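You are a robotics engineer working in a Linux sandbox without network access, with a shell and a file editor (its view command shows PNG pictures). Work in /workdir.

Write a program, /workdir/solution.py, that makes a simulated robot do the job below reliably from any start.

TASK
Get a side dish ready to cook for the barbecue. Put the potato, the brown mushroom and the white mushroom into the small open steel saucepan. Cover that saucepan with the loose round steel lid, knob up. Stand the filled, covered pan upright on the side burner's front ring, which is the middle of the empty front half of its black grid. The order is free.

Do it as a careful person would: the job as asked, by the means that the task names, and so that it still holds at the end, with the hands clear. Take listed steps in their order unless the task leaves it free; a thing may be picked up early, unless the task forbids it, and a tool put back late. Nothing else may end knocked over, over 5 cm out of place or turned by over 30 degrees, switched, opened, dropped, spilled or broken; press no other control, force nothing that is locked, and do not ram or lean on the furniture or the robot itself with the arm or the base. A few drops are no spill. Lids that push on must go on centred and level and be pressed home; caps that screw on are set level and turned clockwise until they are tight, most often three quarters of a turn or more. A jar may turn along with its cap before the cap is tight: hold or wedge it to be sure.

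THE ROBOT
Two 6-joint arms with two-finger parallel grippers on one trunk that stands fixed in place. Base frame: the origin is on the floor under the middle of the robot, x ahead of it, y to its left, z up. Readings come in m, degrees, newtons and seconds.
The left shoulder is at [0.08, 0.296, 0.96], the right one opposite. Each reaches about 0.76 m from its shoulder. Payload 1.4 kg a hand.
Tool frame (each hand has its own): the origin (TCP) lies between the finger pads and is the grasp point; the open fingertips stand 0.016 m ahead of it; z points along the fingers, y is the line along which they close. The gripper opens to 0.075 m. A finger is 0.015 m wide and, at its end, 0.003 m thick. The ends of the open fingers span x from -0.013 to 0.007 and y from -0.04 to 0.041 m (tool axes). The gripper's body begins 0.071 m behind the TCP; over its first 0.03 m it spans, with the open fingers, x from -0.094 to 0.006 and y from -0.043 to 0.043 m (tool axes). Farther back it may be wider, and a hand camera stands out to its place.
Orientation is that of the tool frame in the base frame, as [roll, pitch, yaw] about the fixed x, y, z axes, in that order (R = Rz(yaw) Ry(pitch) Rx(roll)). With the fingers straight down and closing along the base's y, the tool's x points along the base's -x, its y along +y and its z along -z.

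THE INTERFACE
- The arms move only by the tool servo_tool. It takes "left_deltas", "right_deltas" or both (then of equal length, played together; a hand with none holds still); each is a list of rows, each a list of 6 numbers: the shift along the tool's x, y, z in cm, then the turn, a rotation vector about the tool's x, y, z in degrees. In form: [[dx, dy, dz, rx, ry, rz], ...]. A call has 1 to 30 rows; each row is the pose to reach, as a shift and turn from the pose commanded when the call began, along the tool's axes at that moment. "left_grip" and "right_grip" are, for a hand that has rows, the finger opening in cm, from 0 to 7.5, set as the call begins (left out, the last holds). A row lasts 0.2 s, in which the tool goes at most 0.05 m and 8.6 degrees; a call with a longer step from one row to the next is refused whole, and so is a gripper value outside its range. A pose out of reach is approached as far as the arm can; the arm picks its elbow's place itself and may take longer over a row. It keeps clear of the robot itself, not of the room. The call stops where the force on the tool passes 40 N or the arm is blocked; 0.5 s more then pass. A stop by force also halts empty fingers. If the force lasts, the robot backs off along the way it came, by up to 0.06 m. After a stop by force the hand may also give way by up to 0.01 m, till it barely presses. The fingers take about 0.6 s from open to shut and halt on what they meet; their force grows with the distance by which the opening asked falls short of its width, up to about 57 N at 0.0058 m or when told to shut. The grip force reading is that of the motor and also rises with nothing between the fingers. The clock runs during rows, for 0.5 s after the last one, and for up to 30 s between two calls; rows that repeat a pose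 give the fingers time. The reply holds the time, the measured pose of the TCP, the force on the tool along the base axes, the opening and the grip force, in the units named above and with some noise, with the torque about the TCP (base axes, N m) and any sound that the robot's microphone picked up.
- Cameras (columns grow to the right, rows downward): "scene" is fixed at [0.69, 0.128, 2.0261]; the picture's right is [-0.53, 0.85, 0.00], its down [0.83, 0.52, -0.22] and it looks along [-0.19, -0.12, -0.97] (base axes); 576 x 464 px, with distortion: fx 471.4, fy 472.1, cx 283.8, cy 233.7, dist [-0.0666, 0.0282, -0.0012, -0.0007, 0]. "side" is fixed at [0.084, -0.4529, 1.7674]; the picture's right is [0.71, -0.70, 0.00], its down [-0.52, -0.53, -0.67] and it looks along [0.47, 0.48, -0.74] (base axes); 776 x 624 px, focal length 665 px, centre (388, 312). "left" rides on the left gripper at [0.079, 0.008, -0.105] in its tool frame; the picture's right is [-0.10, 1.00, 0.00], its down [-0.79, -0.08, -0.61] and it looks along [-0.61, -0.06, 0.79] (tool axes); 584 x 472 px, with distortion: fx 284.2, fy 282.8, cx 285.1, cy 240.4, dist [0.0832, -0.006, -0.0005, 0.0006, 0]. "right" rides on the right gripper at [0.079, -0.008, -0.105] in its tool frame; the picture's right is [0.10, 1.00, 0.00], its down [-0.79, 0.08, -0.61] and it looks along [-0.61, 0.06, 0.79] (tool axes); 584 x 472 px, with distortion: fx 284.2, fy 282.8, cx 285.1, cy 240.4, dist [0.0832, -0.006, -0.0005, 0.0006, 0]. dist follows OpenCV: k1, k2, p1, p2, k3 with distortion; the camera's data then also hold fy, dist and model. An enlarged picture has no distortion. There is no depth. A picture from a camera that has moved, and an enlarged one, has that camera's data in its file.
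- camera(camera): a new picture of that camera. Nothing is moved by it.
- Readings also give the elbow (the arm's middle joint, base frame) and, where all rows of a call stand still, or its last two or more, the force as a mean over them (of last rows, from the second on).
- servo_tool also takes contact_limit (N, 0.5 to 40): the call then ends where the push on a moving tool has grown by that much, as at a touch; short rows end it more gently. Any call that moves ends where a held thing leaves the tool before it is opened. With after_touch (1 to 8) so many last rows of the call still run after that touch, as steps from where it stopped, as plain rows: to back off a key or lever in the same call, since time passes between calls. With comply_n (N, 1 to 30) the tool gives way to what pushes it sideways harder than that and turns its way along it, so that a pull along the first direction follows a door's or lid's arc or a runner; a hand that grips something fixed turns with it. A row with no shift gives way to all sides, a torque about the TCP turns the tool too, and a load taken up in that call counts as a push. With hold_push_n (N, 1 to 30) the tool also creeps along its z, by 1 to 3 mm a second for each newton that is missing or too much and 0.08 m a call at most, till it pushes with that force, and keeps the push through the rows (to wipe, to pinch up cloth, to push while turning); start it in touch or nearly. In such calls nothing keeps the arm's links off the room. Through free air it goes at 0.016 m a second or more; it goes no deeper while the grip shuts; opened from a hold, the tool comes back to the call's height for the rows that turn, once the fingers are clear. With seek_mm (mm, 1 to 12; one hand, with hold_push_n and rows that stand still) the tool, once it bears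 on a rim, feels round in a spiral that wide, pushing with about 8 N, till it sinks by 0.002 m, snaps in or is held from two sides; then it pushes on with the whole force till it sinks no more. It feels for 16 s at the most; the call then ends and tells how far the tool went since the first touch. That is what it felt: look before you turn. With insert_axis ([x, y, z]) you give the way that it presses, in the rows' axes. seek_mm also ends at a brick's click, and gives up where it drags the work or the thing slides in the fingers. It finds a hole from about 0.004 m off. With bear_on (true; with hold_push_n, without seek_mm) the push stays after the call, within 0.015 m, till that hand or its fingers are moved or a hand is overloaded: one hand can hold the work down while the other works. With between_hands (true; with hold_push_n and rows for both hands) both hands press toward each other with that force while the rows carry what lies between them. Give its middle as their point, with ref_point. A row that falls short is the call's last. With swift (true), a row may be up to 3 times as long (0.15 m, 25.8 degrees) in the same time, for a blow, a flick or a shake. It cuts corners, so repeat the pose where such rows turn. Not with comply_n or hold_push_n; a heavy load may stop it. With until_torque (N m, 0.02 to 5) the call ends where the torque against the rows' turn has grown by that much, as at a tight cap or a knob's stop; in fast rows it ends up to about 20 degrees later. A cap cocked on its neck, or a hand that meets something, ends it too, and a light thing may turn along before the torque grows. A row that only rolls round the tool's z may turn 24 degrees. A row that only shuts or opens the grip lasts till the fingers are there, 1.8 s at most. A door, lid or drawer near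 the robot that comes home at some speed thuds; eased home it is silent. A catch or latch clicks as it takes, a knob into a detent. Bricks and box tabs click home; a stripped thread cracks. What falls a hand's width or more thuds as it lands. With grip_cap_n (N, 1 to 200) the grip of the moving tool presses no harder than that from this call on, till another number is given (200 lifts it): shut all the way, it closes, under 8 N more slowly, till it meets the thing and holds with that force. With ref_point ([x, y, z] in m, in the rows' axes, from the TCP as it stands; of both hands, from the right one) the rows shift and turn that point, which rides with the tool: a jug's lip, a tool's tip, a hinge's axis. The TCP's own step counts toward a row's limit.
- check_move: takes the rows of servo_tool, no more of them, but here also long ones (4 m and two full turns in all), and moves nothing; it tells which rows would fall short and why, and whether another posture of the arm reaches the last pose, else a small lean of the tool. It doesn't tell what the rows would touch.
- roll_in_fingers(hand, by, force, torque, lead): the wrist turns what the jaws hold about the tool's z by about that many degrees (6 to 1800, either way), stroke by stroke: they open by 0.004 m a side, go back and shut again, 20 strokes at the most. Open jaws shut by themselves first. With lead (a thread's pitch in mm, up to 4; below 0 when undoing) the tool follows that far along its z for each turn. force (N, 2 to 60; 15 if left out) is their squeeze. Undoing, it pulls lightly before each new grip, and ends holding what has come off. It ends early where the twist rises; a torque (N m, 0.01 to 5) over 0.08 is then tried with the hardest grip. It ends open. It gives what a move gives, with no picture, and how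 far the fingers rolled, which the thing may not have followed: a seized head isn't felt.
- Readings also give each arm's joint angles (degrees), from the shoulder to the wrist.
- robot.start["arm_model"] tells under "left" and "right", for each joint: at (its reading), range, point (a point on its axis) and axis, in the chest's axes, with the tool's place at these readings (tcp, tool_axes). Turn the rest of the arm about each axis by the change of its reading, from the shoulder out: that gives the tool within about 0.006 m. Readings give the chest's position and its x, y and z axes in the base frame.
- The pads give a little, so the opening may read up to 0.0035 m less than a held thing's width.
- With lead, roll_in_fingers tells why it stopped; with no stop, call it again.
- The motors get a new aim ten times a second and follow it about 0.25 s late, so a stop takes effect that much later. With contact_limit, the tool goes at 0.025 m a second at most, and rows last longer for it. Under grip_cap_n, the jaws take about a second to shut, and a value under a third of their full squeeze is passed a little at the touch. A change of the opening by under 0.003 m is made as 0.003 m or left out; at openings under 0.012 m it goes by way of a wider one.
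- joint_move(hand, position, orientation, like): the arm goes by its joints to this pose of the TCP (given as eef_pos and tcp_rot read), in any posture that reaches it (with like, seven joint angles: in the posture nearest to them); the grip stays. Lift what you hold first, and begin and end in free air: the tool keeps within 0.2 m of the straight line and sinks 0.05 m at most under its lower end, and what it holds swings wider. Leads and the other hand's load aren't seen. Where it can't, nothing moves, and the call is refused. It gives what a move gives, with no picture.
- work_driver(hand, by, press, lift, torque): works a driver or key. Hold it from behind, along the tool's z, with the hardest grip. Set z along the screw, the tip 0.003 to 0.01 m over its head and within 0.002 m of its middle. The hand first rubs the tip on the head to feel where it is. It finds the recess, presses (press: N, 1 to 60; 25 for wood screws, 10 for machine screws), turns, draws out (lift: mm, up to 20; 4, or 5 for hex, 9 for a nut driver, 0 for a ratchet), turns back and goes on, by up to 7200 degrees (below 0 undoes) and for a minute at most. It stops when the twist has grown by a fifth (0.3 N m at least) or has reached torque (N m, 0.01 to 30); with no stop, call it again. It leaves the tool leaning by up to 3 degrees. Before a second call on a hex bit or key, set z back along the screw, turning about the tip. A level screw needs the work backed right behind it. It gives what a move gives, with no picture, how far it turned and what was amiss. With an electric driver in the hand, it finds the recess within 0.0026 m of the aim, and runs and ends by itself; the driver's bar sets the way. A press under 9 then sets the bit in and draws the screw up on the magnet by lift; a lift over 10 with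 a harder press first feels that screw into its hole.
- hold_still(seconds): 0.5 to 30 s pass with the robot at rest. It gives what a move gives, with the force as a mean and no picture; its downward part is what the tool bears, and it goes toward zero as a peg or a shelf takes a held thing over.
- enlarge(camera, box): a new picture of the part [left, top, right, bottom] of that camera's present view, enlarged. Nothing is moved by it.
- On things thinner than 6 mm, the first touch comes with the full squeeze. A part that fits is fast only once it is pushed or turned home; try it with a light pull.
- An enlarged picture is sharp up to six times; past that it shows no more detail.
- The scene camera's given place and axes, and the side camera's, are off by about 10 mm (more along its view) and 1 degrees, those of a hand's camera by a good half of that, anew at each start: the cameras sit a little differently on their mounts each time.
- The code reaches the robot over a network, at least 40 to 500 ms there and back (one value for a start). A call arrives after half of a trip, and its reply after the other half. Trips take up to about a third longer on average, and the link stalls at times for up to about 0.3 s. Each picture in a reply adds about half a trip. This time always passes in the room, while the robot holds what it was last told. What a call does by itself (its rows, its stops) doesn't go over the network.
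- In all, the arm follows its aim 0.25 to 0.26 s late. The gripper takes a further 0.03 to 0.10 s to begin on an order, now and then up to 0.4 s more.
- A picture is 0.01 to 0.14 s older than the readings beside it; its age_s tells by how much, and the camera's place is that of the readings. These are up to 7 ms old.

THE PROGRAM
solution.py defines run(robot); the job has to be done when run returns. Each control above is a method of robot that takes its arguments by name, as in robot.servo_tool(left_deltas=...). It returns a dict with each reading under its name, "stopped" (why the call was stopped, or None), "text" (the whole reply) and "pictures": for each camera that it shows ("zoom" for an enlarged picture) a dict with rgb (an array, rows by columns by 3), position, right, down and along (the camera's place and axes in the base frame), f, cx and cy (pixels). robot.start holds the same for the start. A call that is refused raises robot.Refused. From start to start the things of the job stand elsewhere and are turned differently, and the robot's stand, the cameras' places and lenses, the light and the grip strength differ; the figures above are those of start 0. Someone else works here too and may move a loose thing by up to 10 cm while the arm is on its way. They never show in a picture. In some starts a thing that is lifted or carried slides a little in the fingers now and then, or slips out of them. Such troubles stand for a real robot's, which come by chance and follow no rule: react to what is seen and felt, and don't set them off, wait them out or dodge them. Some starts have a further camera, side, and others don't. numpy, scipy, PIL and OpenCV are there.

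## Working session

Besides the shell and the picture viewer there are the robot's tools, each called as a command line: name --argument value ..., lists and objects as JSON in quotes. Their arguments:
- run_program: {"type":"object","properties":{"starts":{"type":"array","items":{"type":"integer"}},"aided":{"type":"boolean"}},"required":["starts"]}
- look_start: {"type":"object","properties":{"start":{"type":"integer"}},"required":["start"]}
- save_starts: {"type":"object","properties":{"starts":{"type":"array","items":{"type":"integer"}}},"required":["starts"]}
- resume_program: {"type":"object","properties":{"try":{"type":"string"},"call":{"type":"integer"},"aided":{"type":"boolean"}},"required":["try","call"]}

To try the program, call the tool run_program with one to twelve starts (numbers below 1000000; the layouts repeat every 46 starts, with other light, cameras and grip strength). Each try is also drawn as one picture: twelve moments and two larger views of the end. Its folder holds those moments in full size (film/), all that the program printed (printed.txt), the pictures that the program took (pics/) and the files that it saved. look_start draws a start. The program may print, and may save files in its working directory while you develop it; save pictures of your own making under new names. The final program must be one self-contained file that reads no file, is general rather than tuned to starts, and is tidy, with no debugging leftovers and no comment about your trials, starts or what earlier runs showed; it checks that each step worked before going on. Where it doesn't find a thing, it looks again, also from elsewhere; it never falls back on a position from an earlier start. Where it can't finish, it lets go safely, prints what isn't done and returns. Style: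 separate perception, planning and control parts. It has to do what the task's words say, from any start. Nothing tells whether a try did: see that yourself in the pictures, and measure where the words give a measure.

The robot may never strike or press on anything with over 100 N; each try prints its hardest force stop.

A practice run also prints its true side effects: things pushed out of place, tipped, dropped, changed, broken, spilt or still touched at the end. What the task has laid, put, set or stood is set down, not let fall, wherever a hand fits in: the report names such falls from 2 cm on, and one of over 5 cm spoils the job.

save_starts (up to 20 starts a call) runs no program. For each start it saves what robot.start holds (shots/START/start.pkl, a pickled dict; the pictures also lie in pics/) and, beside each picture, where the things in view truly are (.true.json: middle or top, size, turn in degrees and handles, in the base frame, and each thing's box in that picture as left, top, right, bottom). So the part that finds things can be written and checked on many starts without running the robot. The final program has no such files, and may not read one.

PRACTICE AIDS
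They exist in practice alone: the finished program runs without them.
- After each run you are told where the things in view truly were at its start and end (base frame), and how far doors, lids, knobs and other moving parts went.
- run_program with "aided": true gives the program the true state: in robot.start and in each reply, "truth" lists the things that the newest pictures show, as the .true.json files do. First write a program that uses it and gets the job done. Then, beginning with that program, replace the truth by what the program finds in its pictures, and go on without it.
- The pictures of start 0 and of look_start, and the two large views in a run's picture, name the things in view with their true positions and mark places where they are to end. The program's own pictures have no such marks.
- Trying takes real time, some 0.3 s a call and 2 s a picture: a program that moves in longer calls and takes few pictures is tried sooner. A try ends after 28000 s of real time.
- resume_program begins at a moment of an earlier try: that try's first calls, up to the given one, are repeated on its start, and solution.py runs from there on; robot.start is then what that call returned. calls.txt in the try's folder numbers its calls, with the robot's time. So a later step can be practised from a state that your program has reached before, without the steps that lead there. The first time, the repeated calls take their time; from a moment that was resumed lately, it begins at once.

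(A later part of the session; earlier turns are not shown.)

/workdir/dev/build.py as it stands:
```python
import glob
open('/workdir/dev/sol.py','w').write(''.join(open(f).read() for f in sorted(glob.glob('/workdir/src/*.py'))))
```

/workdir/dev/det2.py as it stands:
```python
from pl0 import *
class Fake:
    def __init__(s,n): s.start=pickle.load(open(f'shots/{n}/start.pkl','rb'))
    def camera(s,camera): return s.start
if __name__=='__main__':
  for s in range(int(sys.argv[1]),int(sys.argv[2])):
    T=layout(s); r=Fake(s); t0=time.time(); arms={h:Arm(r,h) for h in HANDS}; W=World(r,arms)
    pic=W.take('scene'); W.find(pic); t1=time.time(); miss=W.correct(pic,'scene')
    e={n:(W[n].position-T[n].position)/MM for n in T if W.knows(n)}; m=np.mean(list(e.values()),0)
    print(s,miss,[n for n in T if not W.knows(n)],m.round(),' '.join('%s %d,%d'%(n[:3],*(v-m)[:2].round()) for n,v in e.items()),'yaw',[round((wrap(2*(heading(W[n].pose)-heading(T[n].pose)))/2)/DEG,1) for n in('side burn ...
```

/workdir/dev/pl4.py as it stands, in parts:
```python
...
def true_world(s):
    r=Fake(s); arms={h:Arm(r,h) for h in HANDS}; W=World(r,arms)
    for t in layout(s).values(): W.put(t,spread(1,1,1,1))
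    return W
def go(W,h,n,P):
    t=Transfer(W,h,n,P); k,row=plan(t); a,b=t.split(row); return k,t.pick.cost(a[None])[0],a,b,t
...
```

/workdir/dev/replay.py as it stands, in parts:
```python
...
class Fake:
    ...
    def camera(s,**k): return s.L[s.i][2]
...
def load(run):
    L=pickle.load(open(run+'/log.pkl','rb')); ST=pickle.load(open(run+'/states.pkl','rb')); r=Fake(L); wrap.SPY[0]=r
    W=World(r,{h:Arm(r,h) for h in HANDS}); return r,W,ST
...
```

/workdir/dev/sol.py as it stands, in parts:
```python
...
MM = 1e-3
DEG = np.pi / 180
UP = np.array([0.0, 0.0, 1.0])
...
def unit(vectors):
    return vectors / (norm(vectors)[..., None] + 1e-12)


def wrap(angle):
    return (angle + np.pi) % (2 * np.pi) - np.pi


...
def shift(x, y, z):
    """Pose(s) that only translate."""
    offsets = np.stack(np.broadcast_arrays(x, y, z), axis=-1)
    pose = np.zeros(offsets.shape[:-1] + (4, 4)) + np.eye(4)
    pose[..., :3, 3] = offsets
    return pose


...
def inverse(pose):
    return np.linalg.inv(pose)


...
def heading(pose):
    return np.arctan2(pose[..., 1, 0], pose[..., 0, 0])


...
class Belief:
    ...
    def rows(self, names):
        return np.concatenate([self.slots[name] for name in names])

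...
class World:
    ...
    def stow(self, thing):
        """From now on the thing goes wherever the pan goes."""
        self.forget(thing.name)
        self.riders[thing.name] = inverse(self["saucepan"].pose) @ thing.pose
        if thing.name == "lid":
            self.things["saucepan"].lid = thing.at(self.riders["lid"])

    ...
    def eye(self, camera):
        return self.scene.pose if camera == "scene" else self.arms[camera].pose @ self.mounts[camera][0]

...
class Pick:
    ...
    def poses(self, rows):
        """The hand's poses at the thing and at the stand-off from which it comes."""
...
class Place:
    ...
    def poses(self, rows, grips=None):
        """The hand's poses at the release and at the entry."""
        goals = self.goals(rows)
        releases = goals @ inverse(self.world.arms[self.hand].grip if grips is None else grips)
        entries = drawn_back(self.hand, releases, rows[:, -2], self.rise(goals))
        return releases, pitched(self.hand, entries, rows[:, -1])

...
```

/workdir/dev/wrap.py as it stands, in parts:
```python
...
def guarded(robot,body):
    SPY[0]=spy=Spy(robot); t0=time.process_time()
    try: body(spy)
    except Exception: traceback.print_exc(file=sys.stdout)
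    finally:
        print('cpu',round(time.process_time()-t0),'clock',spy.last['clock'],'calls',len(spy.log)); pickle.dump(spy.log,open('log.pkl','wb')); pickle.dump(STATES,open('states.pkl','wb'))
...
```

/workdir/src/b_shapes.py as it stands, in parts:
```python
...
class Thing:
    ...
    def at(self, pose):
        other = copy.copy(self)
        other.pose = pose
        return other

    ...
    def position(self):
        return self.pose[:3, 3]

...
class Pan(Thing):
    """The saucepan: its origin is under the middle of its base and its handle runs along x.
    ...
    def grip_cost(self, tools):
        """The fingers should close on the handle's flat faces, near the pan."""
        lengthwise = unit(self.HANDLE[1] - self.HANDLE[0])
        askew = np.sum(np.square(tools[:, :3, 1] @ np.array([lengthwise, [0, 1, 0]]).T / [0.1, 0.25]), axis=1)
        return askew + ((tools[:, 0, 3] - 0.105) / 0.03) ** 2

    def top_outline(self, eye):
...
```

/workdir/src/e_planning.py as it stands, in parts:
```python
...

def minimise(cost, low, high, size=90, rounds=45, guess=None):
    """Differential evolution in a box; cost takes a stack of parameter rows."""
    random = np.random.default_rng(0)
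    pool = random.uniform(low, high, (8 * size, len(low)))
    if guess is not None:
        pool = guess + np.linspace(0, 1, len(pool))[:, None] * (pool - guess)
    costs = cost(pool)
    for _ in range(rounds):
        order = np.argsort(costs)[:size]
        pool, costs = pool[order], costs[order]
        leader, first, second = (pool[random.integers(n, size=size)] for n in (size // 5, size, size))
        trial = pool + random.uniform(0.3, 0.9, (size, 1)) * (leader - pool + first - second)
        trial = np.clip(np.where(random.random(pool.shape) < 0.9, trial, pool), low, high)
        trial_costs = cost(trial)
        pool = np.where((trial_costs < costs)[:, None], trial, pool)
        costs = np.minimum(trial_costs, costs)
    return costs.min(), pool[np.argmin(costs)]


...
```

resume_program --try "049_start1" --call 215 --aided true

```text
start 1: the program ran to its end; ended at 504 s after 9 calls; force stops 0; side effects: saucepan is still touched; picture: runs/051_start1/film.png
truly, at the start (base frame, m): mushroom middle [0.578, 0.038, 0.942], turned -90.0 degrees; small saucepan middle [0.453, -0.022, 0.986], turned 148.0 degrees; mushroom middle [0.646, -0.005, 0.942], turned -90.0 degrees; potato middle [0.464, -0.236, 0.946], turned 5.0 degrees; small saucepan lid middle [0.529, -0.397, 0.939], turned -68.0 degrees; front ring top [0.783, 0.187, 0.948], turned -122.0 degrees; side burner igniter button middle [0.651, 0.299, 0.828], slid to -0.0 (shut 0.0, open 0.005); rear ring knob middle [0.606, 0.253, 0.766], turned to 0.0 degrees (shut 0.0, open 180.0)
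truly, at the end (base frame, m): small saucepan middle [0.661, 0.211, 1.051], turned -175.0 degrees; potato middle [0.763, 0.234, 1.005], turned 133.0 degrees; small saucepan lid middle [0.75, 0.224, 1.083], turned -31.0 degrees; front ring top [0.783, 0.187, 0.948], turned -122.0 degrees; side burner igniter button middle [0.651, 0.299, 0.828], slid to -0.0 (shut 0.0, open 0.005); rear ring knob middle [0.606, 0.253, 0.766], turned to 0.0 degrees (shut 0.0, open 180.0); front ring knob middle [0.671, 0.359, 0.761], turned to 0.0 degrees (shut 0.0, open 180.0); pan support middle [0.937, 0.103, 0.911], turned -122.0 degrees; medium saucepan lid middle [1.029, 0.033, 1.058], turned 78.0 degrees; medium saucepan middle [1.048, 0.122, 1.016], turned 78.0 degrees
truly, parts that move: side burner igniter button slides from 0 (shut) to 5 (open) mm: -0 at the start, -0 to -0 on the way, -0 at the end; rear ring knob turns from 0 (shut) to 180 (open) degrees: 0 at the start, 0 to 0 on the way, 0 at the end; front ring knob turns from 0 (shut) to 180 (open) degrees: 0 at the start, 0 to 0 on the way, 0 at the end
[0.4206, -0.0084, 1.0123]
7 [0.421, -0.0089, 1.0161] [-91.0, -22.5, 175.7] 0.0157 [0.452, -0.021, 0.986] 148.0 0 [0.92, 1.052]
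11 [0.4226, -0.0069, 1.0691] [-91.5, -24.2, 176.4] 0.0158 [0.452, -0.02, 1.036] 152.0 4 [0.958, 1.115]
29 [0.6261, 0.2039, 1.0836] [-90.3, -24.2, -162.0] 0.0158 [0.661, 0.21, 1.051] -175.0 10 [0.962, 1.14]
cpu 0 clock 503.6 calls 10
```

```bash
cd /workdir && cat > solution.py <<'E'
import sys; sys.path.insert(0,'/workdir/dev')
from wrap import *
def body(robot):
    L=pickle.load(open('/workdir/runs/049_start1/log.pkl','rb'))
    Ds=[]
    robot.servo_tool(left_deltas=[[0,0,0,0,0,0]],left_grip=3.9)
    o=robot.servo_tool(left_deltas=[[0,0,.4,0,0,0],[0,0,.8,0,0,0],[0,0,1.2,0,0,0]]); print(o['left_eef_pos'])
    robot.servo_tool(left_deltas=[[0,0,0,0,0,0]],left_grip=0)
    for r in L[216][1]['left_deltas']:
        r=np.array(r); D=np.eye(4); D[:3,3]=r[:3]/100; D[:3,:3]=Rotation.from_rotvec(r[3:],degrees=True).as_matrix(); Ds.append(D)
    base=np.eye(4)
    def show(tag,o):
        c=robot.camera(camera='scene')
        t=[t for t in c['truth'] if t['name']=='small saucepan'][0]
        print(tag,o['clock'],o['left_tcp_rot'],o['left_gripper_width'],o['left_grip_force'],t['yaw'],'rel',round(t['yaw']-o['left_tcp_rot'][2]+28)%360,t['tilt'],t['foot_top_z'])
    for a,b in ((0,11),(11,16),(16,20),(20,24),(24,29)):
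        rel=inverse(base)@np.array(Ds[a:b]); base=Ds[b-1]
        o=robot.servo_tool(left_deltas=np.column_stack([100*rel[:,:3,3],Rotation.from_matrix(rel[:,:3,:3]).as_rotvec(degrees=True)]).tolist())
        show(b,o)
        if b in(11,29):
            for k in range(6): show('still',robot.hold_still(seconds=2))
def run(robot): guarded(robot,body)
E
```

```text
(no output)
```

resume_program --try "049_start1" --call 215 --aided true

```text
start 1: the program ran to its end; ended at 548 s after 37 calls; force stops 0; side effects: saucepan is still touched; picture: runs/052_start1/film.png
truly, at the start (base frame, m): mushroom middle [0.578, 0.038, 0.942], turned -90.0 degrees; small saucepan middle [0.453, -0.022, 0.986], turned 148.0 degrees; mushroom middle [0.646, -0.005, 0.942], turned -90.0 degrees; potato middle [0.464, -0.236, 0.946], turned 5.0 degrees; small saucepan lid middle [0.529, -0.397, 0.939], turned -68.0 degrees; front ring top [0.783, 0.187, 0.948], turned -122.0 degrees; side burner igniter button middle [0.651, 0.299, 0.828], slid to -0.0 (shut 0.0, open 0.005); rear ring knob middle [0.606, 0.253, 0.766], turned to 0.0 degrees (shut 0.0, open 180.0)
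truly, at the end (base frame, m): small saucepan middle [0.659, 0.21, 1.053], turned -178.0 degrees; potato middle [0.763, 0.229, 1.008], turned 129.0 degrees; small saucepan lid middle [0.749, 0.217, 1.086], turned -34.0 degrees; front ring top [0.783, 0.187, 0.948], turned -122.0 degrees; side burner igniter button middle [0.651, 0.299, 0.828], slid to -0.0 (shut 0.0, open 0.005); rear ring knob middle [0.606, 0.253, 0.766], turned to 0.0 degrees (shut 0.0, open 180.0); front ring knob middle [0.671, 0.359, 0.761], turned to 0.0 degrees (shut 0.0, open 180.0); pan support middle [0.937, 0.103, 0.911], turned -122.0 degrees; medium saucepan lid middle [1.029, 0.033, 1.058], turned 78.0 degrees; medium saucepan middle [1.048, 0.122, 1.016], turned 78.0 degrees
truly, parts that move: side burner igniter button slides from 0 (shut) to 5 (open) mm: -0 at the start, -0 to -0 on the way, -0 at the end; rear ring knob turns from 0 (shut) to 180 (open) degrees: 0 at the start, 0 to 0 on the way, 0 at the end; front ring knob turns from 0 (shut) to 180 (open) degrees: 0 at the start, 0 to 0 on the way, 0 at the end
[0.4206, -0.0084, 1.0124]
11 497.0 [-91.3, -23.9, 176.2] 0.0158 55.0 152.0 rel 4 4 [0.96, 1.115]
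still 500.4 [-91.3, -23.9, 176.3] 0.0158 54.7 152.0 rel 4 4 [0.96, 1.115]
still 503.8 [-91.3, -23.9, 176.3] 0.0158 55.3 152.0 rel 4 4 [0.961, 1.116]
still 507.1 [-91.3, -23.8, 176.3] 0.0158 54.7 152.0 rel 4 4 [0.961, 1.116]
still 510.5 [-91.3, -23.8, 176.3] 0.0158 54.8 152.0 rel 4 4 [0.961, 1.116]
still 513.8 [-91.3, -23.8, 176.3] 0.0158 54.7 152.0 rel 4 4 [0.962, 1.117]
still 517.1 [-91.3, -23.8, 176.3] 0.0158 55.3 153.0 rel 5 4 [0.962, 1.117]
16 519.6 [-91.6, -24.1, -177.8] 0.016 55.0 162.0 rel 8 5 [0.968, 1.131]
20 521.8 [-91.7, -23.8, -172.5] 0.016 54.6 169.0 rel 10 6 [0.951, 1.115]
24 524.2 [-91.2, -23.7, -165.6] 0.016 54.7 177.0 rel 11 7 [0.956, 1.122]
29 526.6 [-90.7, -24.0, -161.7] 0.016 54.9 -179.0 rel 11 8 [0.968, 1.137]
still 530.0 [-90.7, -24.0, -161.7] 0.016 55.2 -179.0 rel 11 8 [0.968, 1.137]
still 533.3 [-90.6, -24.0, -161.7] 0.016 55.2 -179.0 rel 11 8 [0.968, 1.137]
still 536.7 [-90.6, -24.0, -161.7] 0.016 54.5 -178.0 rel 12 8 [0.968, 1.137]
still 540.1 [-90.6, -23.9, -161.7] 0.016 55.0 -178.0 rel 12 8 [0.968, 1.137]
still 543.4 [-90.6, -23.9, -161.6] 0.016 54.6 -178.0 rel 12 8 [0.968, 1.137]
still 546.9 [-90.6, -23.9, -161.6] 0.016 55.0 -178.0 rel 12 8 [0.968, 1.137]
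cpu 0 clock 546.9 calls 38
```

```bash
cd /workdir && cat src/a_geometry.py | sed -n 1,175p; cat dev/pl4.py
```

```text
"""Fill a saucepan with a potato and two mushrooms, cover it, and stand it on the side burner.

The file has five parts: geometry, shapes, perception, planning and control; the job is at the end.
Lengths are in metres, angles in radians, and a pose is a 4 x 4 matrix in the robot's base frame.
"""
import contextlib
import copy
import functools
import itertools

import cv2
import numpy as np
from scipy.spatial.transform import Rotation

MM = 1e-3
DEG = np.pi / 180
UP = np.array([0.0, 0.0, 1.0])
HANDS = ("left", "right")


class Trouble(Exception):
    """A step could not be done."""


# ----------------------------------------------------------------------------------------------
# Geometry and kinematics
# ----------------------------------------------------------------------------------------------

def norm(vectors):
    return np.sqrt(np.einsum("...k,...k->...", vectors, vectors))


def unit(vectors):
    return vectors / (norm(vectors)[..., None] + 1e-12)


def wrap(angle):
    return (angle + np.pi) % (2 * np.pi) - np.pi


def resampled(rows, stops):
    """Rows at fractional indices."""
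    return np.column_stack([np.interp(stops, np.arange(len(rows)), column) for column in rows.T])


def shift(x, y, z):
    """Pose(s) that only translate."""
    offsets = np.stack(np.broadcast_arrays(x, y, z), axis=-1)
    pose = np.zeros(offsets.shape[:-1] + (4, 4)) + np.eye(4)
    pose[..., :3, 3] = offsets
    return pose


def turn(axis, angle):
    """Pose(s) that only rotate about "x", "y" or "z"."""
    i, j = {"x": (1, 2), "y": (2, 0), "z": (0, 1)}[axis]
    pose = np.zeros(np.shape(angle) + (4, 4)) + np.eye(4)
    pose[..., i, i] = pose[..., j, j] = np.cos(angle)
    pose[..., j, i] = np.sin(angle)
    pose[..., i, j] = -np.sin(angle)
    return pose


def inverse(pose):
    return np.linalg.inv(pose)


def carry(pose, points):
    """Points (n, 3) as moved by one pose or by a stack of poses."""
    return points @ np.swapaxes(pose[..., :3, :3], -1, -2) + pose[..., None, :3, 3]


def nudged(pose, change):
    """The pose shifted by change[:3] and turned about its own origin by change[3:], in base axes."""
    result = pose.copy()
    result[:3, 3] += change[:3]
    result[:3, :3] = Rotation.from_rotvec(change[3:]).as_matrix() @ pose[:3, :3]
    return result


def spread(across, height, tip, spin):
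    """Standard deviations of a pose, given in millimetres and degrees."""
    return np.array([across * MM, across * MM, height * MM, tip * DEG, tip * DEG, spin * DEG])


def change_between(start, end):
    """The change with which nudged() leads from start to end."""
    rotation = Rotation.from_matrix(end[:3, :3] @ start[:3, :3].T).as_rotvec()
    return np.concatenate([end[:3, 3] - start[:3, 3], rotation])


def between(start, end, fractions):
    """Poses on the straight way from start to end, for one pair or for stacks; fractions is the first axis."""
    rotation = Rotation.from_matrix(end[..., :3, :3] @ np.swapaxes(start[..., :3, :3], -1, -2)).as_rotvec()
    poses = []
    for fraction in fractions:
        pose = start + fraction * (end - start)
        pose[..., :3, :3] = Rotation.from_rotvec(fraction * rotation).as_matrix() @ start[..., :3, :3]
        poses.append(pose)
    return np.array(poses)


def raised(pose, height):
    return shift(0, 0, height) @ pose


def heading(pose):
    return np.arctan2(pose[..., 1, 0], pose[..., 0, 0])


def lean(pose):
    return np.arccos(np.clip(pose[..., 2, 2], -1, 1))


def tool_turn(yaw, tilt, roll):
    """The fingers point down and forward along yaw, tilted from the vertical and rolled about their axis."""
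    return turn("z", yaw) @ turn("y", np.pi - tilt) @ turn("z", roll)


ARM_BASE = {"left": np.array([0.06, 0.3, 0.96]), "right": np.array([0.06, -0.3, 0.96])}
SHOULDER_OFFSET, UPPER_ARM, WRIST_LINK = 0.02, 0.264, 0.074
FOREARM = np.array([-0.06, 0.0, 0.245])
WRIST_TO_TCP = np.array([0.044, 0.0, 0.1662])
JOINT_LOW = np.array([-140, -60, 14, -88, -88, -118]) * DEG
JOINT_HIGH = np.array([140, 118, 175, 88, 88, 118]) * DEG
JOINT_AXES = np.array([[0, 0, 1], [0, 1, 0], [0, 1, 0], [0, 1, 0], [-1, 0, 0], [0, 0, 1]])
JOINT_STIFFNESS = np.array([80, 80, 80, 10, 10, 10])


def link_frames(hand, joints):
    """The frame after each of the six joints, and the tool's frame."""
    q = np.moveaxis(joints, -1, 0)
    steps = [shift(*ARM_BASE[hand]) @ turn("z", q[0]), shift(SHOULDER_OFFSET, 0, 0) @ turn("y", q[1]),
             shift(0, 0, UPPER_ARM) @ turn("y", q[2]), shift(*FOREARM) @ turn("y", q[3]),
             shift(0, 0, WRIST_LINK) @ turn("x", -q[4]), turn("z", q[5]), shift(*WRIST_TO_TCP)]
    frames = steps[:1]
    for step in steps[1:]:
        frames.append(frames[-1] @ step)
    return frames


def forward(hand, joints):
    return link_frames(hand, joints)[-1]


def solve_joints(hand, pose):
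    """Elbow-up joint angles for tool pose(s), and the room (m) that is left to the arm's limits."""
    wrist = pose[..., :3, 3] - pose[..., :3, :3] @ WRIST_TO_TCP - ARM_BASE[hand]
    azimuth = np.arctan2(wrist[..., 1], wrist[..., 0])
    local = turn("z", -azimuth) @ pose
    pitch = (np.arctan2(local[..., 0, 2], local[..., 2, 2]) + 0.5 * np.pi) % (2 * np.pi) - 0.5 * np.pi
    out = norm(wrist[..., :2]) - SHOULDER_OFFSET - WRIST_LINK * np.sin(pitch)
    height = wrist[..., 2] - WRIST_LINK * np.cos(pitch)
    span, forearm = np.hypot(out, height), norm(FOREARM)
    bend = np.arccos(np.clip((span ** 2 - UPPER_ARM ** 2 - forearm ** 2) / (2 * UPPER_ARM * forearm), -1, 1))
    shoulder = np.arctan2(out, height) - np.arctan2(forearm * np.sin(bend), UPPER_ARM + forearm * np.cos(bend))
    elbow = bend - np.arctan2(FOREARM[0], FOREARM[2])
    joints = np.stack([azimuth, shoulder, elbow, pitch - shoulder - elbow,
                       np.arcsin(np.clip(local[..., 1, 2], -1, 1)),
                       np.arctan2(local[..., 1, 0], local[..., 1, 1])], axis=-1)
    to_limits = np.minimum(joints - JOINT_LOW, JOINT_HIGH - joints).min(axis=-1)
    return joints, np.minimum(0.12 * to_limits, UPPER_ARM + forearm - span)


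def sag(hand, joints, point, weight):
    """How far each joint gives under a weight (N) that hangs at a point of the tool's frame."""
    frames = link_frames(hand, joints)
    centre = carry(frames[-1], point[..., None, :])[..., 0, :]
    torques = [np.sum(frame[..., :3, :3] @ axis * np.cross(weight * UP, centre - frame[..., :3, 3]), axis=-1)
               for frame, axis in zip(frames, JOINT_AXES)]
    return np.stack(torques, axis=-1) / JOINT_STIFFNESS
from det2 import *
def true_world(s):
    r=Fake(s); arms={h:Arm(r,h) for h in HANDS}; W=World(r,arms)
    for t in layout(s).values(): W.put(t,spread(1,1,1,1))
    return W
def go(W,h,n,P):
    t=Transfer(W,h,n,P); k,row=plan(t); a,b=t.split(row); return k,t.pick.cost(a[None])[0],a,b,t
if __name__=='__main__':
  for s in map(int,sys.argv[1:]):
    W=true_world(s); t0=time.time(); out=[]; pan=W['saucepan']
    rr=lambda n,h='right':norm(W[n].position[:2]-ARM_BASE[h][:2])
    k,kp,a,b,t=go(W,'right','potato',PotatoIntoPan); g=t.place.goals(b[None])[0]
    if k>5:
        k0,d0=k,b[2]; k,kp,a,b,t=go(W,'right','potato',OnCounter); g=t.place.goals(b[None])[0]; out.append('P %.0f drop %.0f TURN %.0f(%.0f) by %s'%(k0,d0/MM,k,kp,((g[:2,3]-W['potato'].position[:2])/MM).round())); W.put(W['potato'].at(g),spread(1,1,1,1))
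        k,kp,a,b,t=go(W,'right','potato',PotatoIntoPan); g=t.place.goals(b[None])[0]
    out.append('P r%.2f %.0f(%.0f) drop %.0f aside %.0f'%(rr('potato'),k,kp,b[2]/MM,-(inverse(g)@t.place.floor())[1,3]/MM)); W.stow(W['potato'].resting(*g[:2,3],heading(g),COUNTER+.003))
    for n in ('brown mushroom','white mushroom'):
        R=[go(W,h,n,MushroomIntoPan) for h in HANDS]; k,kp,a,b,t=min(R,key=lambda r:r[0]); g=t.place.goals(b[None])[0]
        rest=t.place.rest_level(g)
        out.append('%s L%.0f R%.0f drop %.0f top %.0f'%(n[0],R[0][0],R[1][0],(g[2,3]-rest)/MM,(rest+.023-COUNTER)/MM)); W.put(W[n].tumbled().at(shift(*g[:2,3],rest)),spread(1,1,1,1)); W.stow_vegetables()
    k,kp,a,b,t=go(W,'right','lid',OnPan); out.append('L r%.3f %.0f(%.0f) %s'%(rr('lid'),k,kp,(a[:3]/DEG).round()))
    if k>4: f=Slide(W,'right'); k,row=plan(f); out.append('slide %.1f %s'%(k,(row/DEG).round()))
    W.stow(W['lid'].at(shift(*pan.position+.086*UP)))
    k,kp,a,b,t=go(W,'left','saucepan',OnRing); out.append('S %.0f(%.0f) y%.0f'%(k,kp,wrap(b[0])/DEG))
    print(s,' | '.join(out),round(time.time()-t0),flush=True)
```

```bash
cd /workdir && cat src/c_vision.py
```

```text
# ----------------------------------------------------------------------------------------------
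# Perception: pictures and outline fitting
# ----------------------------------------------------------------------------------------------

class Picture:
    """A camera picture with two channels that light hardly changes: log brightness and brownness."""
    DIRECTIONS = 24

    def __init__(self, rgb, pose, focal, centre, distortion=None):
        self.rgb, self.pose, self.focal, self.centre, self.distortion = rgb, pose, focal, centre, distortion
        self.size = np.array(rgb.shape[1::-1])
        smooth = cv2.GaussianBlur(rgb.astype(np.float32), (0, 0), 0.8) + 12
        self.channels = np.dstack([np.log(smooth.mean(axis=2)), np.log(smooth[..., 0] / smooth[..., 2])])
        blurred = cv2.GaussianBlur(self.channels, (0, 0), 1.5)
        self.slopes = [cv2.Sobel(blurred, -1, *axis)[::2, ::2] / 2 for axis in ((1, 0), (0, 1))]
        self.usual_tint = np.median(self.channels[::4, ::4], axis=(0, 1))
        self.hidden = np.zeros(rgb.shape[:2], np.uint8)
        self.edge_maps = {}

    @classmethod
    def from_reply(cls, data):
        pose = shift(*data["position"])
        pose[:3, :3] = Rotation.from_matrix(np.array([data[k] for k in ("right", "down", "along")]).T).as_matrix()
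        return cls(np.asarray(data["rgb"]), pose, np.array([data["f"], data.get("fy") or data["f"]]),
                   np.array([data["cx"], data["cy"]]) - 0.5, data.get("dist"))

    def from_above(self, low, high, pitch):
        """The part of the counter between two corners, as this camera would see it if it looked straight down."""
        x, y = np.meshgrid(np.arange(low[0], high[0], pitch), np.arange(high[1], low[1], -pitch))
        source = self.project(np.dstack([x, y, np.full(x.shape, COUNTER)]))
        eye = self.pose[:3, 3]
        view = Picture(self.sample(self.rgb, source), shift(*eye) @ turn("x", np.pi),
                       np.full(2, (eye[2] - COUNTER) / pitch), np.array([eye[0] - low[0], high[1] - eye[1]]) / pitch)
        view.hidden[~self.shows(source)] = 1
        return view

    def pixels(self, seen):
        """Pixels of points that are given in the camera's frame."""
        flat = np.clip(seen[..., :2] / np.maximum(seen[..., 2:], 1e-3), -2, 2)
        if self.distortion is not None:
            k1, k2, p1, p2, k3 = self.distortion
            x, y = flat[..., 0], flat[..., 1]
            r2 = x * x + y * y
            gain = 1 + r2 * (k1 + r2 * (k2 + r2 * k3))
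            flat = np.stack([x * gain + 2 * p1 * x * y + p2 * (r2 + 2 * x * x),
                             y * gain + p1 * (r2 + 2 * y * y) + 2 * p2 * x * y], axis=-1)
        return flat * self.focal + self.centre

    def project(self, points):
        return self.pixels((points - self.pose[:3, 3]) @ self.pose[:3, :3])

    def sample(self, image, pixels):
        pixels = pixels.astype(np.float32)
        return cv2.remap(image, pixels[..., 0], pixels[..., 1], cv2.INTER_LINEAR, borderMode=cv2.BORDER_REPLICATE)

    def shows(self, pixels):
        inside = np.all((pixels > 3) & (pixels < self.size - 4), axis=-1)
        x, y = np.moveaxis(np.clip(pixels, 0, self.size - 1).astype(int), -1, 0)
        return inside & (self.hidden[y, x] == 0)

    def hide(self, points, margin):
        """Leaves out what lies behind a convex body, or within a margin (m) round it."""
        depth = ((points - self.pose[:3, 3]) @ self.pose[:3, 2]).mean()
        if depth > 2 * margin:
            hull = cv2.convexHull(np.round(self.project(points)).astype(np.int32))
            cv2.fillConvexPoly(self.hidden, hull, 1)
            cv2.polylines(self.hidden, [np.vstack([hull, hull])], True, 1, int(2 * margin * self.focal[0] / depth) + 1)

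    def nearest_edges(self, pixels, normals, cues, reach):
        """For each outline point the offset along its normal to the likeliest edge, and a trust in it."""
        offsets = np.arange(-reach - 1, reach + 1.01, 0.5)
        line = pixels[:, None] + normals[:, None] * offsets[:, None]
        tangents = normals[:, None, ::-1] * [1, -1]
        profiles = np.array([self.sample(self.channels, line + k * tangents) for k in (-2, -1, 0, 1, 2)])
        profile = profiles.mean(axis=0)
        strength = edge_strength(profile[:, 4:] - profile[:, :-4], cues[:, None])
        sideways = 0.5 * (profiles[4] - profiles[0])
        sideways = edge_strength((sideways[:, 3:-1] + sideways[:, 1:-3]) / 2, ANY_EDGE)
        strength *= 1 / (1 + (sideways / (0.3 * strength + 0.005)) ** 4)
        offsets, rows = offsets[2:-2], np.arange(len(pixels))
        peaks = (strength[:, 1:-1] >= strength[:, 2:]) & (strength[:, 1:-1] >= strength[:, :-2])
        merit = peaks * np.sqrt(np.minimum(strength[:, 1:-1], 0.7)) * np.exp(-0.7 * (offsets[1:-1] / reach) ** 2)
        best = np.argmax(merit, axis=1) + 1
        before, peak, after = (strength[rows, best + k] for k in (-1, 0, 1))
        fraction = np.clip((after - before) / (2 * (2 * peak - before - after) + 1e-6), -0.5, 0.5)
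        trust = np.clip((peak - 0.025) / 0.08, 0, 1) * (merit.max(axis=1) > 0)
        return offsets[best] + 0.5 * fraction, trust

    def edge_map(self, cue, direction):
        """At every second pixel, how clearly an edge of that kind faces that way, from 0 to 1."""
        if (cue, direction) not in self.edge_maps:
            angle = 2 * np.pi * direction / self.DIRECTIONS
            (gx, gy), nx, ny = self.slopes, float(np.cos(angle)), float(np.sin(angle))
            across, along = edge_strength(gx * nx + gy * ny, cue), norm(gx * ny - gy * nx)
            clear = np.maximum(across - along, 0) / (across + along + 0.06)
            self.edge_maps[cue, direction] = clear * (self.hidden[::2, ::2] == 0)
        return self.edge_maps[cue, direction]

    def likely_offsets(self, pixels, normals, cues, low, high, count):
        """The few shifts of a whole outline, between two limits, that put most of it onto edges, and their merit."""
        first, size = np.floor(np.asarray(low) / 2).astype(int), (np.subtract(high, low) / 2).astype(int) + 1
        directions = np.round(np.arctan2(normals[:, 1], normals[:, 0]) / (2 * np.pi) * self.DIRECTIONS)
        score = np.zeros(size[::-1], np.float32)
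        for (x, y), cue, direction in zip(np.round(pixels / 2).astype(int) + first, cues, directions):
            edges = self.edge_map(int(cue), int(direction) % self.DIRECTIONS)
            part = edges[max(y, 0):max(y + size[1], 0), max(x, 0):max(x + size[0], 0)]
            score[max(-y, 0):max(-y, 0) + part.shape[0], max(-x, 0):max(-x, 0) + part.shape[1]] += part
        rows, columns = np.nonzero((score >= cv2.dilate(score, np.ones((5, 5)))) & (score > 0.3 * score.max()))
        best = np.argsort(-score[rows, columns])[:count]
        return 2 * (np.column_stack([columns, rows])[best] + first), score[rows, columns][best] / len(pixels)

    def outline(self, thing, rows=None):
        """Pixels, normals and kinds of edge of a thing's outline, or of other rows in its frame."""
        rows = thing.local_outline(thing.to_local(self.pose[:3, 3])) if rows is None else rows
        pixels = self.project(carry(thing.pose, rows[:, :3]))
        return pixels, self.project(carry(thing.pose, rows[:, :3] + MM * rows[:, 3:6])) - pixels, rows[:, 6]

    def tint(self, points):
        """How much brighter and browner than most of the picture it is at some points."""
        inside = self.sample(self.channels, self.project(points)[None])[0]
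        return np.median(inside, axis=0) - self.usual_tint


def edge_strength(step, cues):
    """How well a step in both channels, from inside to outside, suits each kind of edge."""
    brighter, browner = step[..., 0], step[..., 1]
    either = np.hypot(brighter, 1.5 * browner)
    kinds = [either, -1.5 * browner, brighter, -brighter, np.where(brighter < 0, either, 0.2 * either)]
    return np.maximum(np.choose(np.asarray(cues, int), kinds), 0)


class OutlineFit:
    """Gauss-Newton fit of parameters with a Gaussian prior, so that outlines fall on a picture's edges.

    placing(parameters) gives each thing's pose in the camera's frame; screens only hide parts of them.
    """

    def __init__(self, picture, things, placing, covariance, screens=()):
        self.picture, self.things, self.placing = picture, things, placing
        self.mean, self.covariance, self.precision = np.zeros(len(covariance)), covariance, np.linalg.inv(covariance)
        self.screens = [screen.at(inverse(picture.pose) @ screen.pose) for screen in screens]

    def outlines(self, parameters):
        """Each thing's outline in its own frame, without the parts that other things cover."""
        placed = [thing.at(pose) for thing, pose in zip(self.things, self.placing(parameters))]
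        outlines = []
        for thing in placed:
            rows = thing.local_outline(thing.to_local(np.zeros(3)))
            points = carry(thing.pose, rows[:, :3])
            sight = points[:, None] - unit(points)[:, None] * np.arange(0.004, 0.2, 0.004)[:, None]
            free = points[:, 2] > 0.04
            for other in placed + self.screens:
                if other is not thing and not isinstance(other, Burner):
                    free &= clearance(sight, [other]) > 1.5 * MM
            outlines.append(rows[free])
        return outlines

    def pixels(self, parameters, outlines):
        poses = self.placing(parameters)
        return self.picture.pixels(np.vstack([carry(pose, rows[:, :3]) for pose, rows in zip(poses, outlines)]))

    def linearise(self, parameters):
        """Pixels, their normals, edge kinds, owners and the pixels' derivative by the parameters.

        A normal is one pixel long, or as long as the shapes' own error where that appears larger.
        """
        outlines, poses = self.outlines(parameters), self.placing(parameters)
        pixels = self.pixels(parameters, outlines)
        normals = unit(np.vstack([rows[:, 3:6] @ pose[:2, :3].T for pose, rows in zip(poses, outlines)]))
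        angles = [thing.roughness / carry(pose, rows[:, :3])[:, 2] for thing, pose, rows in zip(self.things, poses, outlines)]
        normals *= np.clip(self.picture.focal[0] * np.concatenate(angles), 1, 3)[:, None]
        owners = np.repeat(np.arange(len(outlines)), [len(rows) for rows in outlines])
        slopes = np.stack([(self.pixels(parameters + step, outlines) - pixels) / 1e-5
                           for step in 1e-5 * np.eye(len(parameters))], axis=-1)
        return pixels, normals, np.vstack(outlines)[:, 6], owners, slopes

    def refine(self, parameters, reaches):
        """Returns a score, the fitted parameters, their covariance and each thing's share on edges."""
        for reach in reaches:
            pixels, normals, cues, owners, slopes = self.linearise(parameters)
            if len(pixels) == 0:
                return Fit(0.0, self.mean, self.covariance, np.zeros(len(self.things)), np.zeros(len(self.things)))
            offsets, trust = self.picture.nearest_edges(pixels, normals, cues, reach)
            shown = self.picture.shows(pixels)
            rows, step = np.einsum("nk,nkp->np", normals / norm(normals)[:, None] ** 2, slopes), np.zeros(len(parameters))
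            tolerance = 0.4 + reach / 6
            for softness in (3, 2, 1, 1):
                weights = shown * trust / (1 + ((offsets - rows @ step) / (softness * tolerance)) ** 2)
                weights /= (2.5 * tolerance) ** 2
                precision = self.precision + rows.T * weights @ rows
                pull = rows.T @ (weights * offsets) + self.precision @ (self.mean - parameters)
                step = np.linalg.solve(precision, pull)
            parameters = parameters + step
        agreed = shown * trust * np.exp(-0.5 * ((offsets - rows @ step) / 1.2) ** 2)
        seen = np.bincount(owners, shown, len(self.things))
        surprise = (parameters - self.mean) @ self.precision @ (parameters - self.mean)
        return Fit(agreed.sum() - surprise, parameters, np.linalg.inv(precision), seen,
                   np.bincount(owners, agreed, len(self.things)) / np.maximum(seen, 8))

    def search(self, tries=4, start=None):
        """The best fit from a start (the prior's mean) and from the likeliest shifts of its outlines."""
        starts = [self.mean if start is None else start]
        pixels, normals, cues, _, slopes = self.linearise(starts[0])
        shown = self.picture.shows(pixels)
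        if shown.sum() >= 8:
            drift = slopes[shown].mean(axis=0)
            spread = drift @ self.covariance @ drift.T
            reach = int(np.clip(3.5 * np.sqrt(spread.diagonal().max()), 6, 120))
            gain = self.covariance @ drift.T @ np.linalg.inv(spread + 0.01 * np.eye(2))
            offsets, _ = self.picture.likely_offsets(pixels[shown], normals[shown], cues[shown],
                                                     [-reach] * 2, [reach] * 2, tries)
            starts += [starts[0] + gain @ offset for offset in offsets]
        rough = max((self.refine(start, (10, 8, 6, 4)) for start in starts), key=lambda fit: fit.score)
        return self.refine(rough.parameters, (4, 3, 3))


class Fit:
    def __init__(self, score, parameters, covariance, seen, support):
        self.score, self.parameters, self.covariance = score, parameters, covariance
        self.seen, self.support = seen, support


class Fingers(Thing):
    """The two fingers, as a thing whose outline the hand's own camera can fit."""
    roughness = 0.0

    def __init__(self, opening):
        super().__init__("fingers")
        self.opening = opening

    def local_outline(self, eye):
        return Gripper.finger_outline(self.opening, eye)


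def likely_places(view, thing, allowed, count):
    """The places on the counter at which a thing's outline best suits a view from above.

    The lower the camera, the smaller are the tiles over which one outline holds.
    """
    height = view.pose[2, 3] - COUNTER
    pitch, nearer = np.array([1, -1]) * height / view.focal, 1 - (thing.rest_height + thing.outline_height) / height
    tiles = 1 if height > 0.6 else 10
    reach, found = view.size / (2 * tiles * nearer), []
    for tile, yaw in itertools.product(np.ndindex(tiles, tiles), thing.headings):
        middle = view.pose[:2, 3] + (view.size * (np.array(tile) + 0.5) / tiles - view.centre) * pitch
        pixels, normals, cues = view.outline(thing.resting(*middle, yaw))
        if tiles == 1 or view.shows(pixels).mean() > 0.5:
            offsets, merits = view.likely_offsets(pixels, normals, cues, -reach, reach, 40)
            found += [(merit, middle + offset * pitch * nearer, yaw) for offset, merit in zip(offsets, merits)]
    places = []
    for _, spot, yaw in sorted(found, key=lambda entry: -entry[0]):
        place = thing.resting(*spot, yaw)
        if all(norm(place.position - other.position) > 0.02 for other in places) and allowed(place):
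            places.append(place)
            if len(places) == count:
                break
    return places


def on_floor(picture, thing, floor):
    """The thing, moved along the picture's line of sight till it rests on a floor."""
    sight = thing.position + thing.outline_height * UP - picture.pose[:3, 3]
    point = thing.position + sight * (floor + thing.rest_height - thing.position[2]) / sight[2]
    return thing.resting(*point[:2], heading(thing.pose), floor)


def along_handle(view, pan):
    """How clear the best bright strip is that leaves a pan, and the pan turned so that it is its handle."""
    line, yaws = line_points(Pan.HANDLE, 6 * MM)[3:-1], np.arange(0, 360, 1.5) * DEG
    strip = (line[:, None] + np.arange(-24, 25, 2)[:, None] * [0, MM, 0]).reshape(-1, 3)
    poses = shift(*pan.position) @ turn("z", yaws)
    light = view.sample(view.channels[..., 0], view.project(carry(poses, strip))).reshape(len(yaws), len(line), -1)
    light = (light[:, :-2] + light[:, 1:-1] + light[:, 2:]) / 3
    ridges = (light[..., 5:-7] + light[..., 6:-6] + light[..., 7:-5]) / 3 - np.maximum(light[..., :-12], light[..., 12:])
    merits = np.clip(ridges, -0.1, 0.25).mean(axis=1)
    merits = merits[:, 3:-3].max(axis=1) + 0.2 * merits[:, 6]
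    return merits.max(), pan.at(poses[np.argmax(merits)])


def fit_place(picture, thing, screens=()):
    """The share of a thing's outline that lies on edges at best, and the thing at that place."""
    eye = inverse(picture.pose)
    fitter = OutlineFit(picture, [thing], lambda change: [eye @ nudged(thing.pose, change)],
                        np.diag(spread(15, 12, 0.5, 8) ** 2), screens)
    fit = fitter.refine(np.zeros(6), (4, 3, 3))
    fitted = thing.at(nudged(thing.pose, fit.parameters))
    return fit.support[0], on_floor(picture, fitted, thing.position[2] - thing.rest_height)


def at_front_end(view, burner):
    """The grid, slid by whole bars so that its long bars begin at its front."""
    pitch, eye = burner.CROSS_BARS[1] - burner.CROSS_BARS[0], burner.to_local(view.pose[:3, 3])
    merits = []
    for start in burner.CROSS_BARS[0] + pitch * np.arange(-5, 5):
        rows = burner.long_bar_edges(start + burner.BAR, start + pitch - burner.BAR, eye, 4)
        merits.append(view.likely_offsets(*view.outline(burner, rows), [0, 0], [0, 0], 1)[1].sum())
    step = np.argmax(np.convolve(merits, [1, 1, -1, -1], "valid")) - 3
    return burner.at(burner.pose @ shift(step * pitch, 0, 0))
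```

```bash
cd /workdir && python3 - <<'E'
import re
def sub(f,a,b,n=1):
    s=open(f).read(); assert s.count(a)>=1,(f,a); 
    if n==1: assert s.count(a)==1,(f,a,s.count(a))
    open(f,'w').write(s.replace(a,b))
sub('src/b_shapes.py','''        """The fingers should close on the handle's flat faces, near the pan."""
        lengthwise = unit(self.HANDLE[1] - self.HANDLE[0])
        askew = np.sum(np.square(tools[:, :3, 1] @ np.array([lengthwise, [0, 1, 0]]).T / [0.1, 0.25]), axis=1)
        return askew + ((tools[:, 0, 3] - 0.105) / 0.03) ** 2
''','''        """The handle should lie deep in the fingers, which close from above and below it; else the pan swivels."""
        lengthwise = unit(self.HANDLE[1] - self.HANDLE[0])
        askew = np.sum(np.square(tools[:, :3, 1] @ np.array([lengthwise, [0, 1, 0]]).T / [0.1, 0.05]), axis=1)
        shallow = np.maximum(5 * MM - tools[:, 1, 3] * np.sign(tools[:, 1, 2]), 0)
        return askew + (shallow / (4 * MM)) ** 2 + ((tools[:, 0, 3] - 0.105) / 0.03) ** 2
''')
E
python3 dev/build.py; cat > dev/pl5.py <<'E'
from pl4 import *
for s in map(int,sys.argv[1:]):
    W=true_world(s); pan=W['saucepan']; t0=time.time()
    for n in ('potato','brown mushroom','white mushroom'): W.stow(W[n].at(shift(*pan.position+.03*UP)))
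    W.stow(W['lid'].at(shift(*pan.position+.086*UP)))
    k,kp,a,b,t=go(W,'left','saucepan',OnRing); T=inverse(pan.pose)@t.pick.poses(a[None])[0][0]
    print(s,'pan',(pan.position[:2]/MM).round(),'y%.0f'%(heading(pan.pose)/DEG),'S %.1f(%.1f)'%(k,kp),(a[:3]/DEG).round(),(a[3:5]/MM).round(),'t%.2f'%a[5],'eps %.1f len %.1f'%(T[1,1]/DEG,T[:3,1]@unit(Pan.HANDLE[1]-Pan.HANDLE[0])/DEG),'goal y%.0f'%(wrap(b[0])/DEG),round(time.time()-t0),flush=True)
E
cd dev; (python3 pl5.py $(seq 0 17) > /tmp/p1.txt & python3 pl5.py $(seq 18 35) > /tmp/p2.txt; wait); cat /tmp/p1.txt /tmp/p2.txt
```

```text
Traceback (most recent call last):
  File "/workdir/dev/pl5.py", line 3, in <module>
    W=true_world(s); pan=W['saucepan']; t0=time.time()
  File "/workdir/dev/pl4.py", line 3, in true_world
    r=Fake(s); arms={h:Arm(r,h) for h in HANDS}; W=World(r,arms)
  File "/workdir/dev/det2.py", line 3, in __init__
    def __init__(s,n): s.start=pickle.load(open(f'shots/{n}/start.pkl','rb'))
                                           ~~~~^^^^^^^^^^^^^^^^^^^^^^^^^^^^^
FileNotFoundError: [Errno 2] No such file or directory: 'shots/0/start.pkl'
Traceback (most recent call last):
  File "/workdir/dev/pl5.py", line 3, in <module>
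    W=true_world(s); pan=W['saucepan']; t0=time.time()
  File "/workdir/dev/pl4.py", line 3, in true_world
    r=Fake(s); arms={h:Arm(r,h) for h in HANDS}; W=World(r,arms)
  File "/workdir/dev/det2.py", line 3, in __init__
    def __init__(s,n): s.start=pickle.load(open(f'shots/{n}/start.pkl','rb'))
                                           ~~~~^^^^^^^^^^^^^^^^^^^^^^^^^^^^^
FileNotFoundError: [Errno 2] No such file or directory: 'shots/18/start.pkl'
```

```bash
cd /workdir; (python3 dev/pl5.py $(seq 0 17) > /tmp/p1.txt & python3 dev/pl5.py $(seq 18 35) > /tmp/p2.txt; wait); cat /tmp/p1.txt /tmp/p2.txt
```

```text
0 pan [532. -63.] y-167 S 0.4(0.4) [ -61.   82. -115.] [-2. -4.] t0.42 eps -0.3 len -0.7 goal y-158 5
1 pan [532. -71.] y148 S 7.2(2.2) [-104.   85. -113.] [-4. -5.] t0.78 eps 2.5 len -3.8 goal y-180 4
2 pan [532.   8.] y-167 S 0.9(0.1) [-70.  86.  63.] [-4. -6.] t0.11 eps 0.1 len 0.2 goal y-59 5
3 pan [603.   8.] y-167 S 0.2(0.1) [ -57.   80. -116.] [-4. -6.] t0.02 eps 0.0 len 0.0 goal y-161 5
4 pan [532.   8.] y-167 S 0.9(0.1) [-70.  86.  63.] [-4. -6.] t0.11 eps 0.1 len 0.2 goal y-59 5
5 pan [568.  43.] y-167 S 0.2(0.0) [ -51.   77. -114.] [-4. -3.] t0.00 eps -0.0 len -0.3 goal y-161 6
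6 pan [497. -28.] y-167 S 0.6(0.1) [-62.  82.  64.] [-4. -6.] t0.13 eps 0.0 len -0.0 goal y-81 6
7 pan [497. -28.] y-167 S 0.6(0.1) [-62.  82.  64.] [-4. -6.] t0.13 eps 0.0 len -0.0 goal y-81 5
8 pan [568. -99.] y-167 S 0.9(0.1) [-63.  83.  63.] [-4. -6.] t0.29 eps 0.2 len -0.7 goal y-75 5
9 pan [497. -28.] y-167 S 0.6(0.1) [-62.  82.  64.] [-4. -6.] t0.13 eps 0.0 len -0.0 goal y-81 5
10 pan [568. -28.] y-167 S 0.1(0.0) [ -55.   79. -115.] [-4. -4.] t0.01 eps -0.1 len -0.2 goal y-164 6
11 pan [603. -63.] y-167 S 1.2(0.1) [-67.  85.  62.] [-4. -6.] t0.23 eps 0.1 len -0.5 goal y-62 6
12 pan [497. -28.] y-167 S 0.6(0.1) [-62.  82.  64.] [-4. -6.] t0.13 eps 0.0 len -0.0 goal y-81 5
13 pan [532. -63.] y-167 S 0.4(0.4) [ -61.   82. -115.] [-2. -4.] t0.42 eps -0.3 len -0.7 goal y-158 7
14 pan [568.  43.] y-167 S 0.2(0.0) [ -51.   77. -114.] [-4. -3.] t0.00 eps -0.0 len -0.3 goal y-161 5
15 pan [532. -63.] y-167 S 0.4(0.4) [ -61.   82. -115.] [-2. -4.] t0.42 eps -0.3 len -0.7 goal y-158 8
16 pan [497. -28.] y-167 S 0.6(0.1) [-62.  82.  64.] [-4. -6.] t0.13 eps 0.0 len -0.0 goal y-81 7
17 pan [532.   8.] y-167 S 0.9(0.1) [-70.  86.  63.] [-4. -6.] t0.11 eps 0.1 len 0.2 goal y-59 7
18 pan [568. -28.] y-167 S 0.1(0.0) [ -55.   79. -115.] [-4. -4.] t0.01 eps -0.1 len -0.2 goal y-164 5
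19 pan [603. -63.] y-167 S 1.2(0.1) [-67.  85.  62.] [-4. -6.] t0.23 eps 0.1 len -0.5 goal y-62 5
20 pan [497. -28.] y-167 S 0.6(0.1) [-62.  82.  64.] [-4. -6.] t0.13 eps 0.0 len -0.0 goal y-81 5
21 pan [568.  43.] y-167 S 0.2(0.0) [ -51.   77. -114.] [-4. -3.] t0.00 eps -0.0 len -0.3 goal y-161 5
22 pan [568. -28.] y-167 S 0.1(0.0) [ -55.   79. -115.] [-4. -4.] t0.01 eps -0.1 len -0.2 goal y-164 5
23 pan [603. -63.] y-167 S 1.2(0.1) [-67.  85.  62.] [-4. -6.] t0.23 eps 0.1 len -0.5 goal y-62 4
24 pan [568. -99.] y-167 S 0.9(0.1) [-63.  83.  63.] [-4. -6.] t0.29 eps 0.2 len -0.7 goal y-75 5
25 pan [568. -28.] y-167 S 0.1(0.0) [ -55.   79. -115.] [-4. -4.] t0.01 eps -0.1 len -0.2 goal y-164 5
26 pan [568. 114.] y-167 S 0.2(0.0) [ -56.   80. -115.] [-4. -4.] t0.02 eps 0.1 len -0.4 goal y-151 5
27 pan [497. -28.] y-167 S 0.6(0.1) [-62.  82.  64.] [-4. -6.] t0.13 eps 0.0 len -0.0 goal y-81 6
28 pan [497. -28.] y-167 S 0.6(0.1) [-62.  82.  64.] [-4. -6.] t0.13 eps 0.0 len -0.0 goal y-81 6
29 pan [568. -28.] y-167 S 0.1(0.0) [ -55.   79. -115.] [-4. -4.] t0.01 eps -0.1 len -0.2 goal y-164 7
30 pan [532.   8.] y-167 S 0.9(0.1) [-70.  86.  63.] [-4. -6.] t0.11 eps 0.1 len 0.2 goal y-59 5
31 pan [497. -28.] y-167 S 0.6(0.1) [-62.  82.  64.] [-4. -6.] t0.13 eps 0.0 len -0.0 goal y-81 7
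32 pan [532. -71.] y148 S 7.2(2.2) [-104.   85. -113.] [-4. -5.] t0.78 eps 2.5 len -3.8 goal y-180 6
33 pan [568. -99.] y-167 S 0.9(0.1) [-63.  83.  63.] [-4. -6.] t0.29 eps 0.2 len -0.7 goal y-75 7
34 pan [568. 114.] y-167 S 0.2(0.0) [ -56.   80. -115.] [-4. -4.] t0.02 eps 0.1 len -0.4 goal y-151 7
35 pan [568.  43.] y-167 S 0.2(0.0) [ -51.   77. -114.] [-4. -3.] t0.00 eps -0.0 len -0.3 goal y-161 6
```

```bash
cd /workdir && python3 - <<'E'
def sub(f,a,b,n=1):
    s=open(f).read(); assert s.count(a)==n,(f,a,s.count(a))
    open(f,'w').write(s.replace(a,b))
sub('src/e_planning.py','''def minimise(cost, low, high, size=90, rounds=45, guess=None):
    """Differential evolution in a box; cost takes a stack of parameter rows."""
    random = np.random.default_rng(0)
    pool = random.uniform(low, high, (8 * size, len(low)))
''','''RANDOM = np.random.default_rng(0)


def minimise(cost, low, high, size=90, rounds=45, guess=None):
    """Differential evolution in a box; cost takes a stack of parameter rows."""
    pool = RANDOM.uniform(low, high, (8 * size, len(low)))
''')
s=open('src/e_planning.py').read().replace('random.integers','RANDOM.integers').replace('random.uniform(0.3','RANDOM.uniform(0.3').replace('random.random(','RANDOM.random('); open('src/e_planning.py','w').write(s)
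E
python3 dev/build.py; (python3 dev/pl5.py 1 1 1 1 1 1 1 1 > /tmp/p1.txt & python3 dev/pl5.py 2 2 2 6 6 6 11 11 11 > /tmp/p2.txt; wait); cat /tmp/p1.txt /tmp/p2.txt
```

```text
1 pan [532. -71.] y148 S 7.2(2.2) [-104.   85. -113.] [-4. -5.] t0.78 eps 2.5 len -3.8 goal y-180 5
1 pan [532. -71.] y148 S 7.8(2.2) [-103.   84. -112.] [-5. -6.] t0.78 eps 1.6 len -4.4 goal y-180 7
1 pan [532. -71.] y148 S 8.3(4.1) [-102.   85. -109.] [ 0. -4.] t1.00 eps 2.3 len -7.5 goal y178 10
1 pan [532. -71.] y148 S 7.6(2.6) [-104.   84. -115.] [-5. -6.] t1.00 eps 2.5 len -1.5 goal y-180 7
1 pan [532. -71.] y148 S 13.3(4.9) [ 23.  81. 106.] [-2. -3.] t1.00 eps 2.2 len 8.8 goal y172 7
1 pan [532. -71.] y148 S 9.7(2.9) [ -98.   84. -111.] [-3. -5.] t0.23 eps 3.8 len -5.8 goal y178 6
1 pan [532. -71.] y148 S 12.3(2.9) [ -96.   81. -114.] [-0. -4.] t0.97 eps 3.1 len -2.1 goal y175 7
1 pan [532. -71.] y148 S 9.4(3.5) [ -99.   84. -108.] [-6. -4.] t0.55 eps 1.6 len -8.8 goal y177 6
2 pan [532.   8.] y-167 S 0.9(0.1) [-70.  86.  63.] [-4. -6.] t0.11 eps 0.1 len 0.2 goal y-59 7
2 pan [532.   8.] y-167 S 0.8(0.1) [-62.  82.  64.] [-4. -6.] t0.08 eps -0.1 len 0.1 goal y-70 5
2 pan [532.   8.] y-167 S 0.4(0.3) [ -56.   79. -115.] [-5. -9.] t0.00 eps -0.1 len -0.4 goal y-153 5
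6 pan [497. -28.] y-167 S 0.6(0.1) [-61.  82.  64.] [-3. -6.] t0.07 eps -0.1 len 0.1 goal y-82 7
6 pan [497. -28.] y-167 S 0.7(0.1) [-63.  83.  64.] [-4. -6.] t0.06 eps 0.0 len 0.1 goal y-79 6
6 pan [497. -28.] y-167 S 0.3(0.2) [ -55.   78. -116.] [-3. -6.] t0.02 eps -0.7 len 1.3 goal y-162 8
11 pan [603. -63.] y-167 S 1.1(0.4) [ -59.   82. -115.] [-3. -5.] t0.31 eps 1.1 len -1.1 goal y-159 6
11 pan [603. -63.] y-167 S 1.2(0.2) [ -58.   80. -116.] [-3. -5.] t0.11 eps -0.7 len 0.3 goal y-159 7
11 pan [603. -63.] y-167 S 1.2(0.1) [-70.  86.  62.] [-4. -5.] t0.04 eps 0.5 len -0.5 goal y-62 5
```

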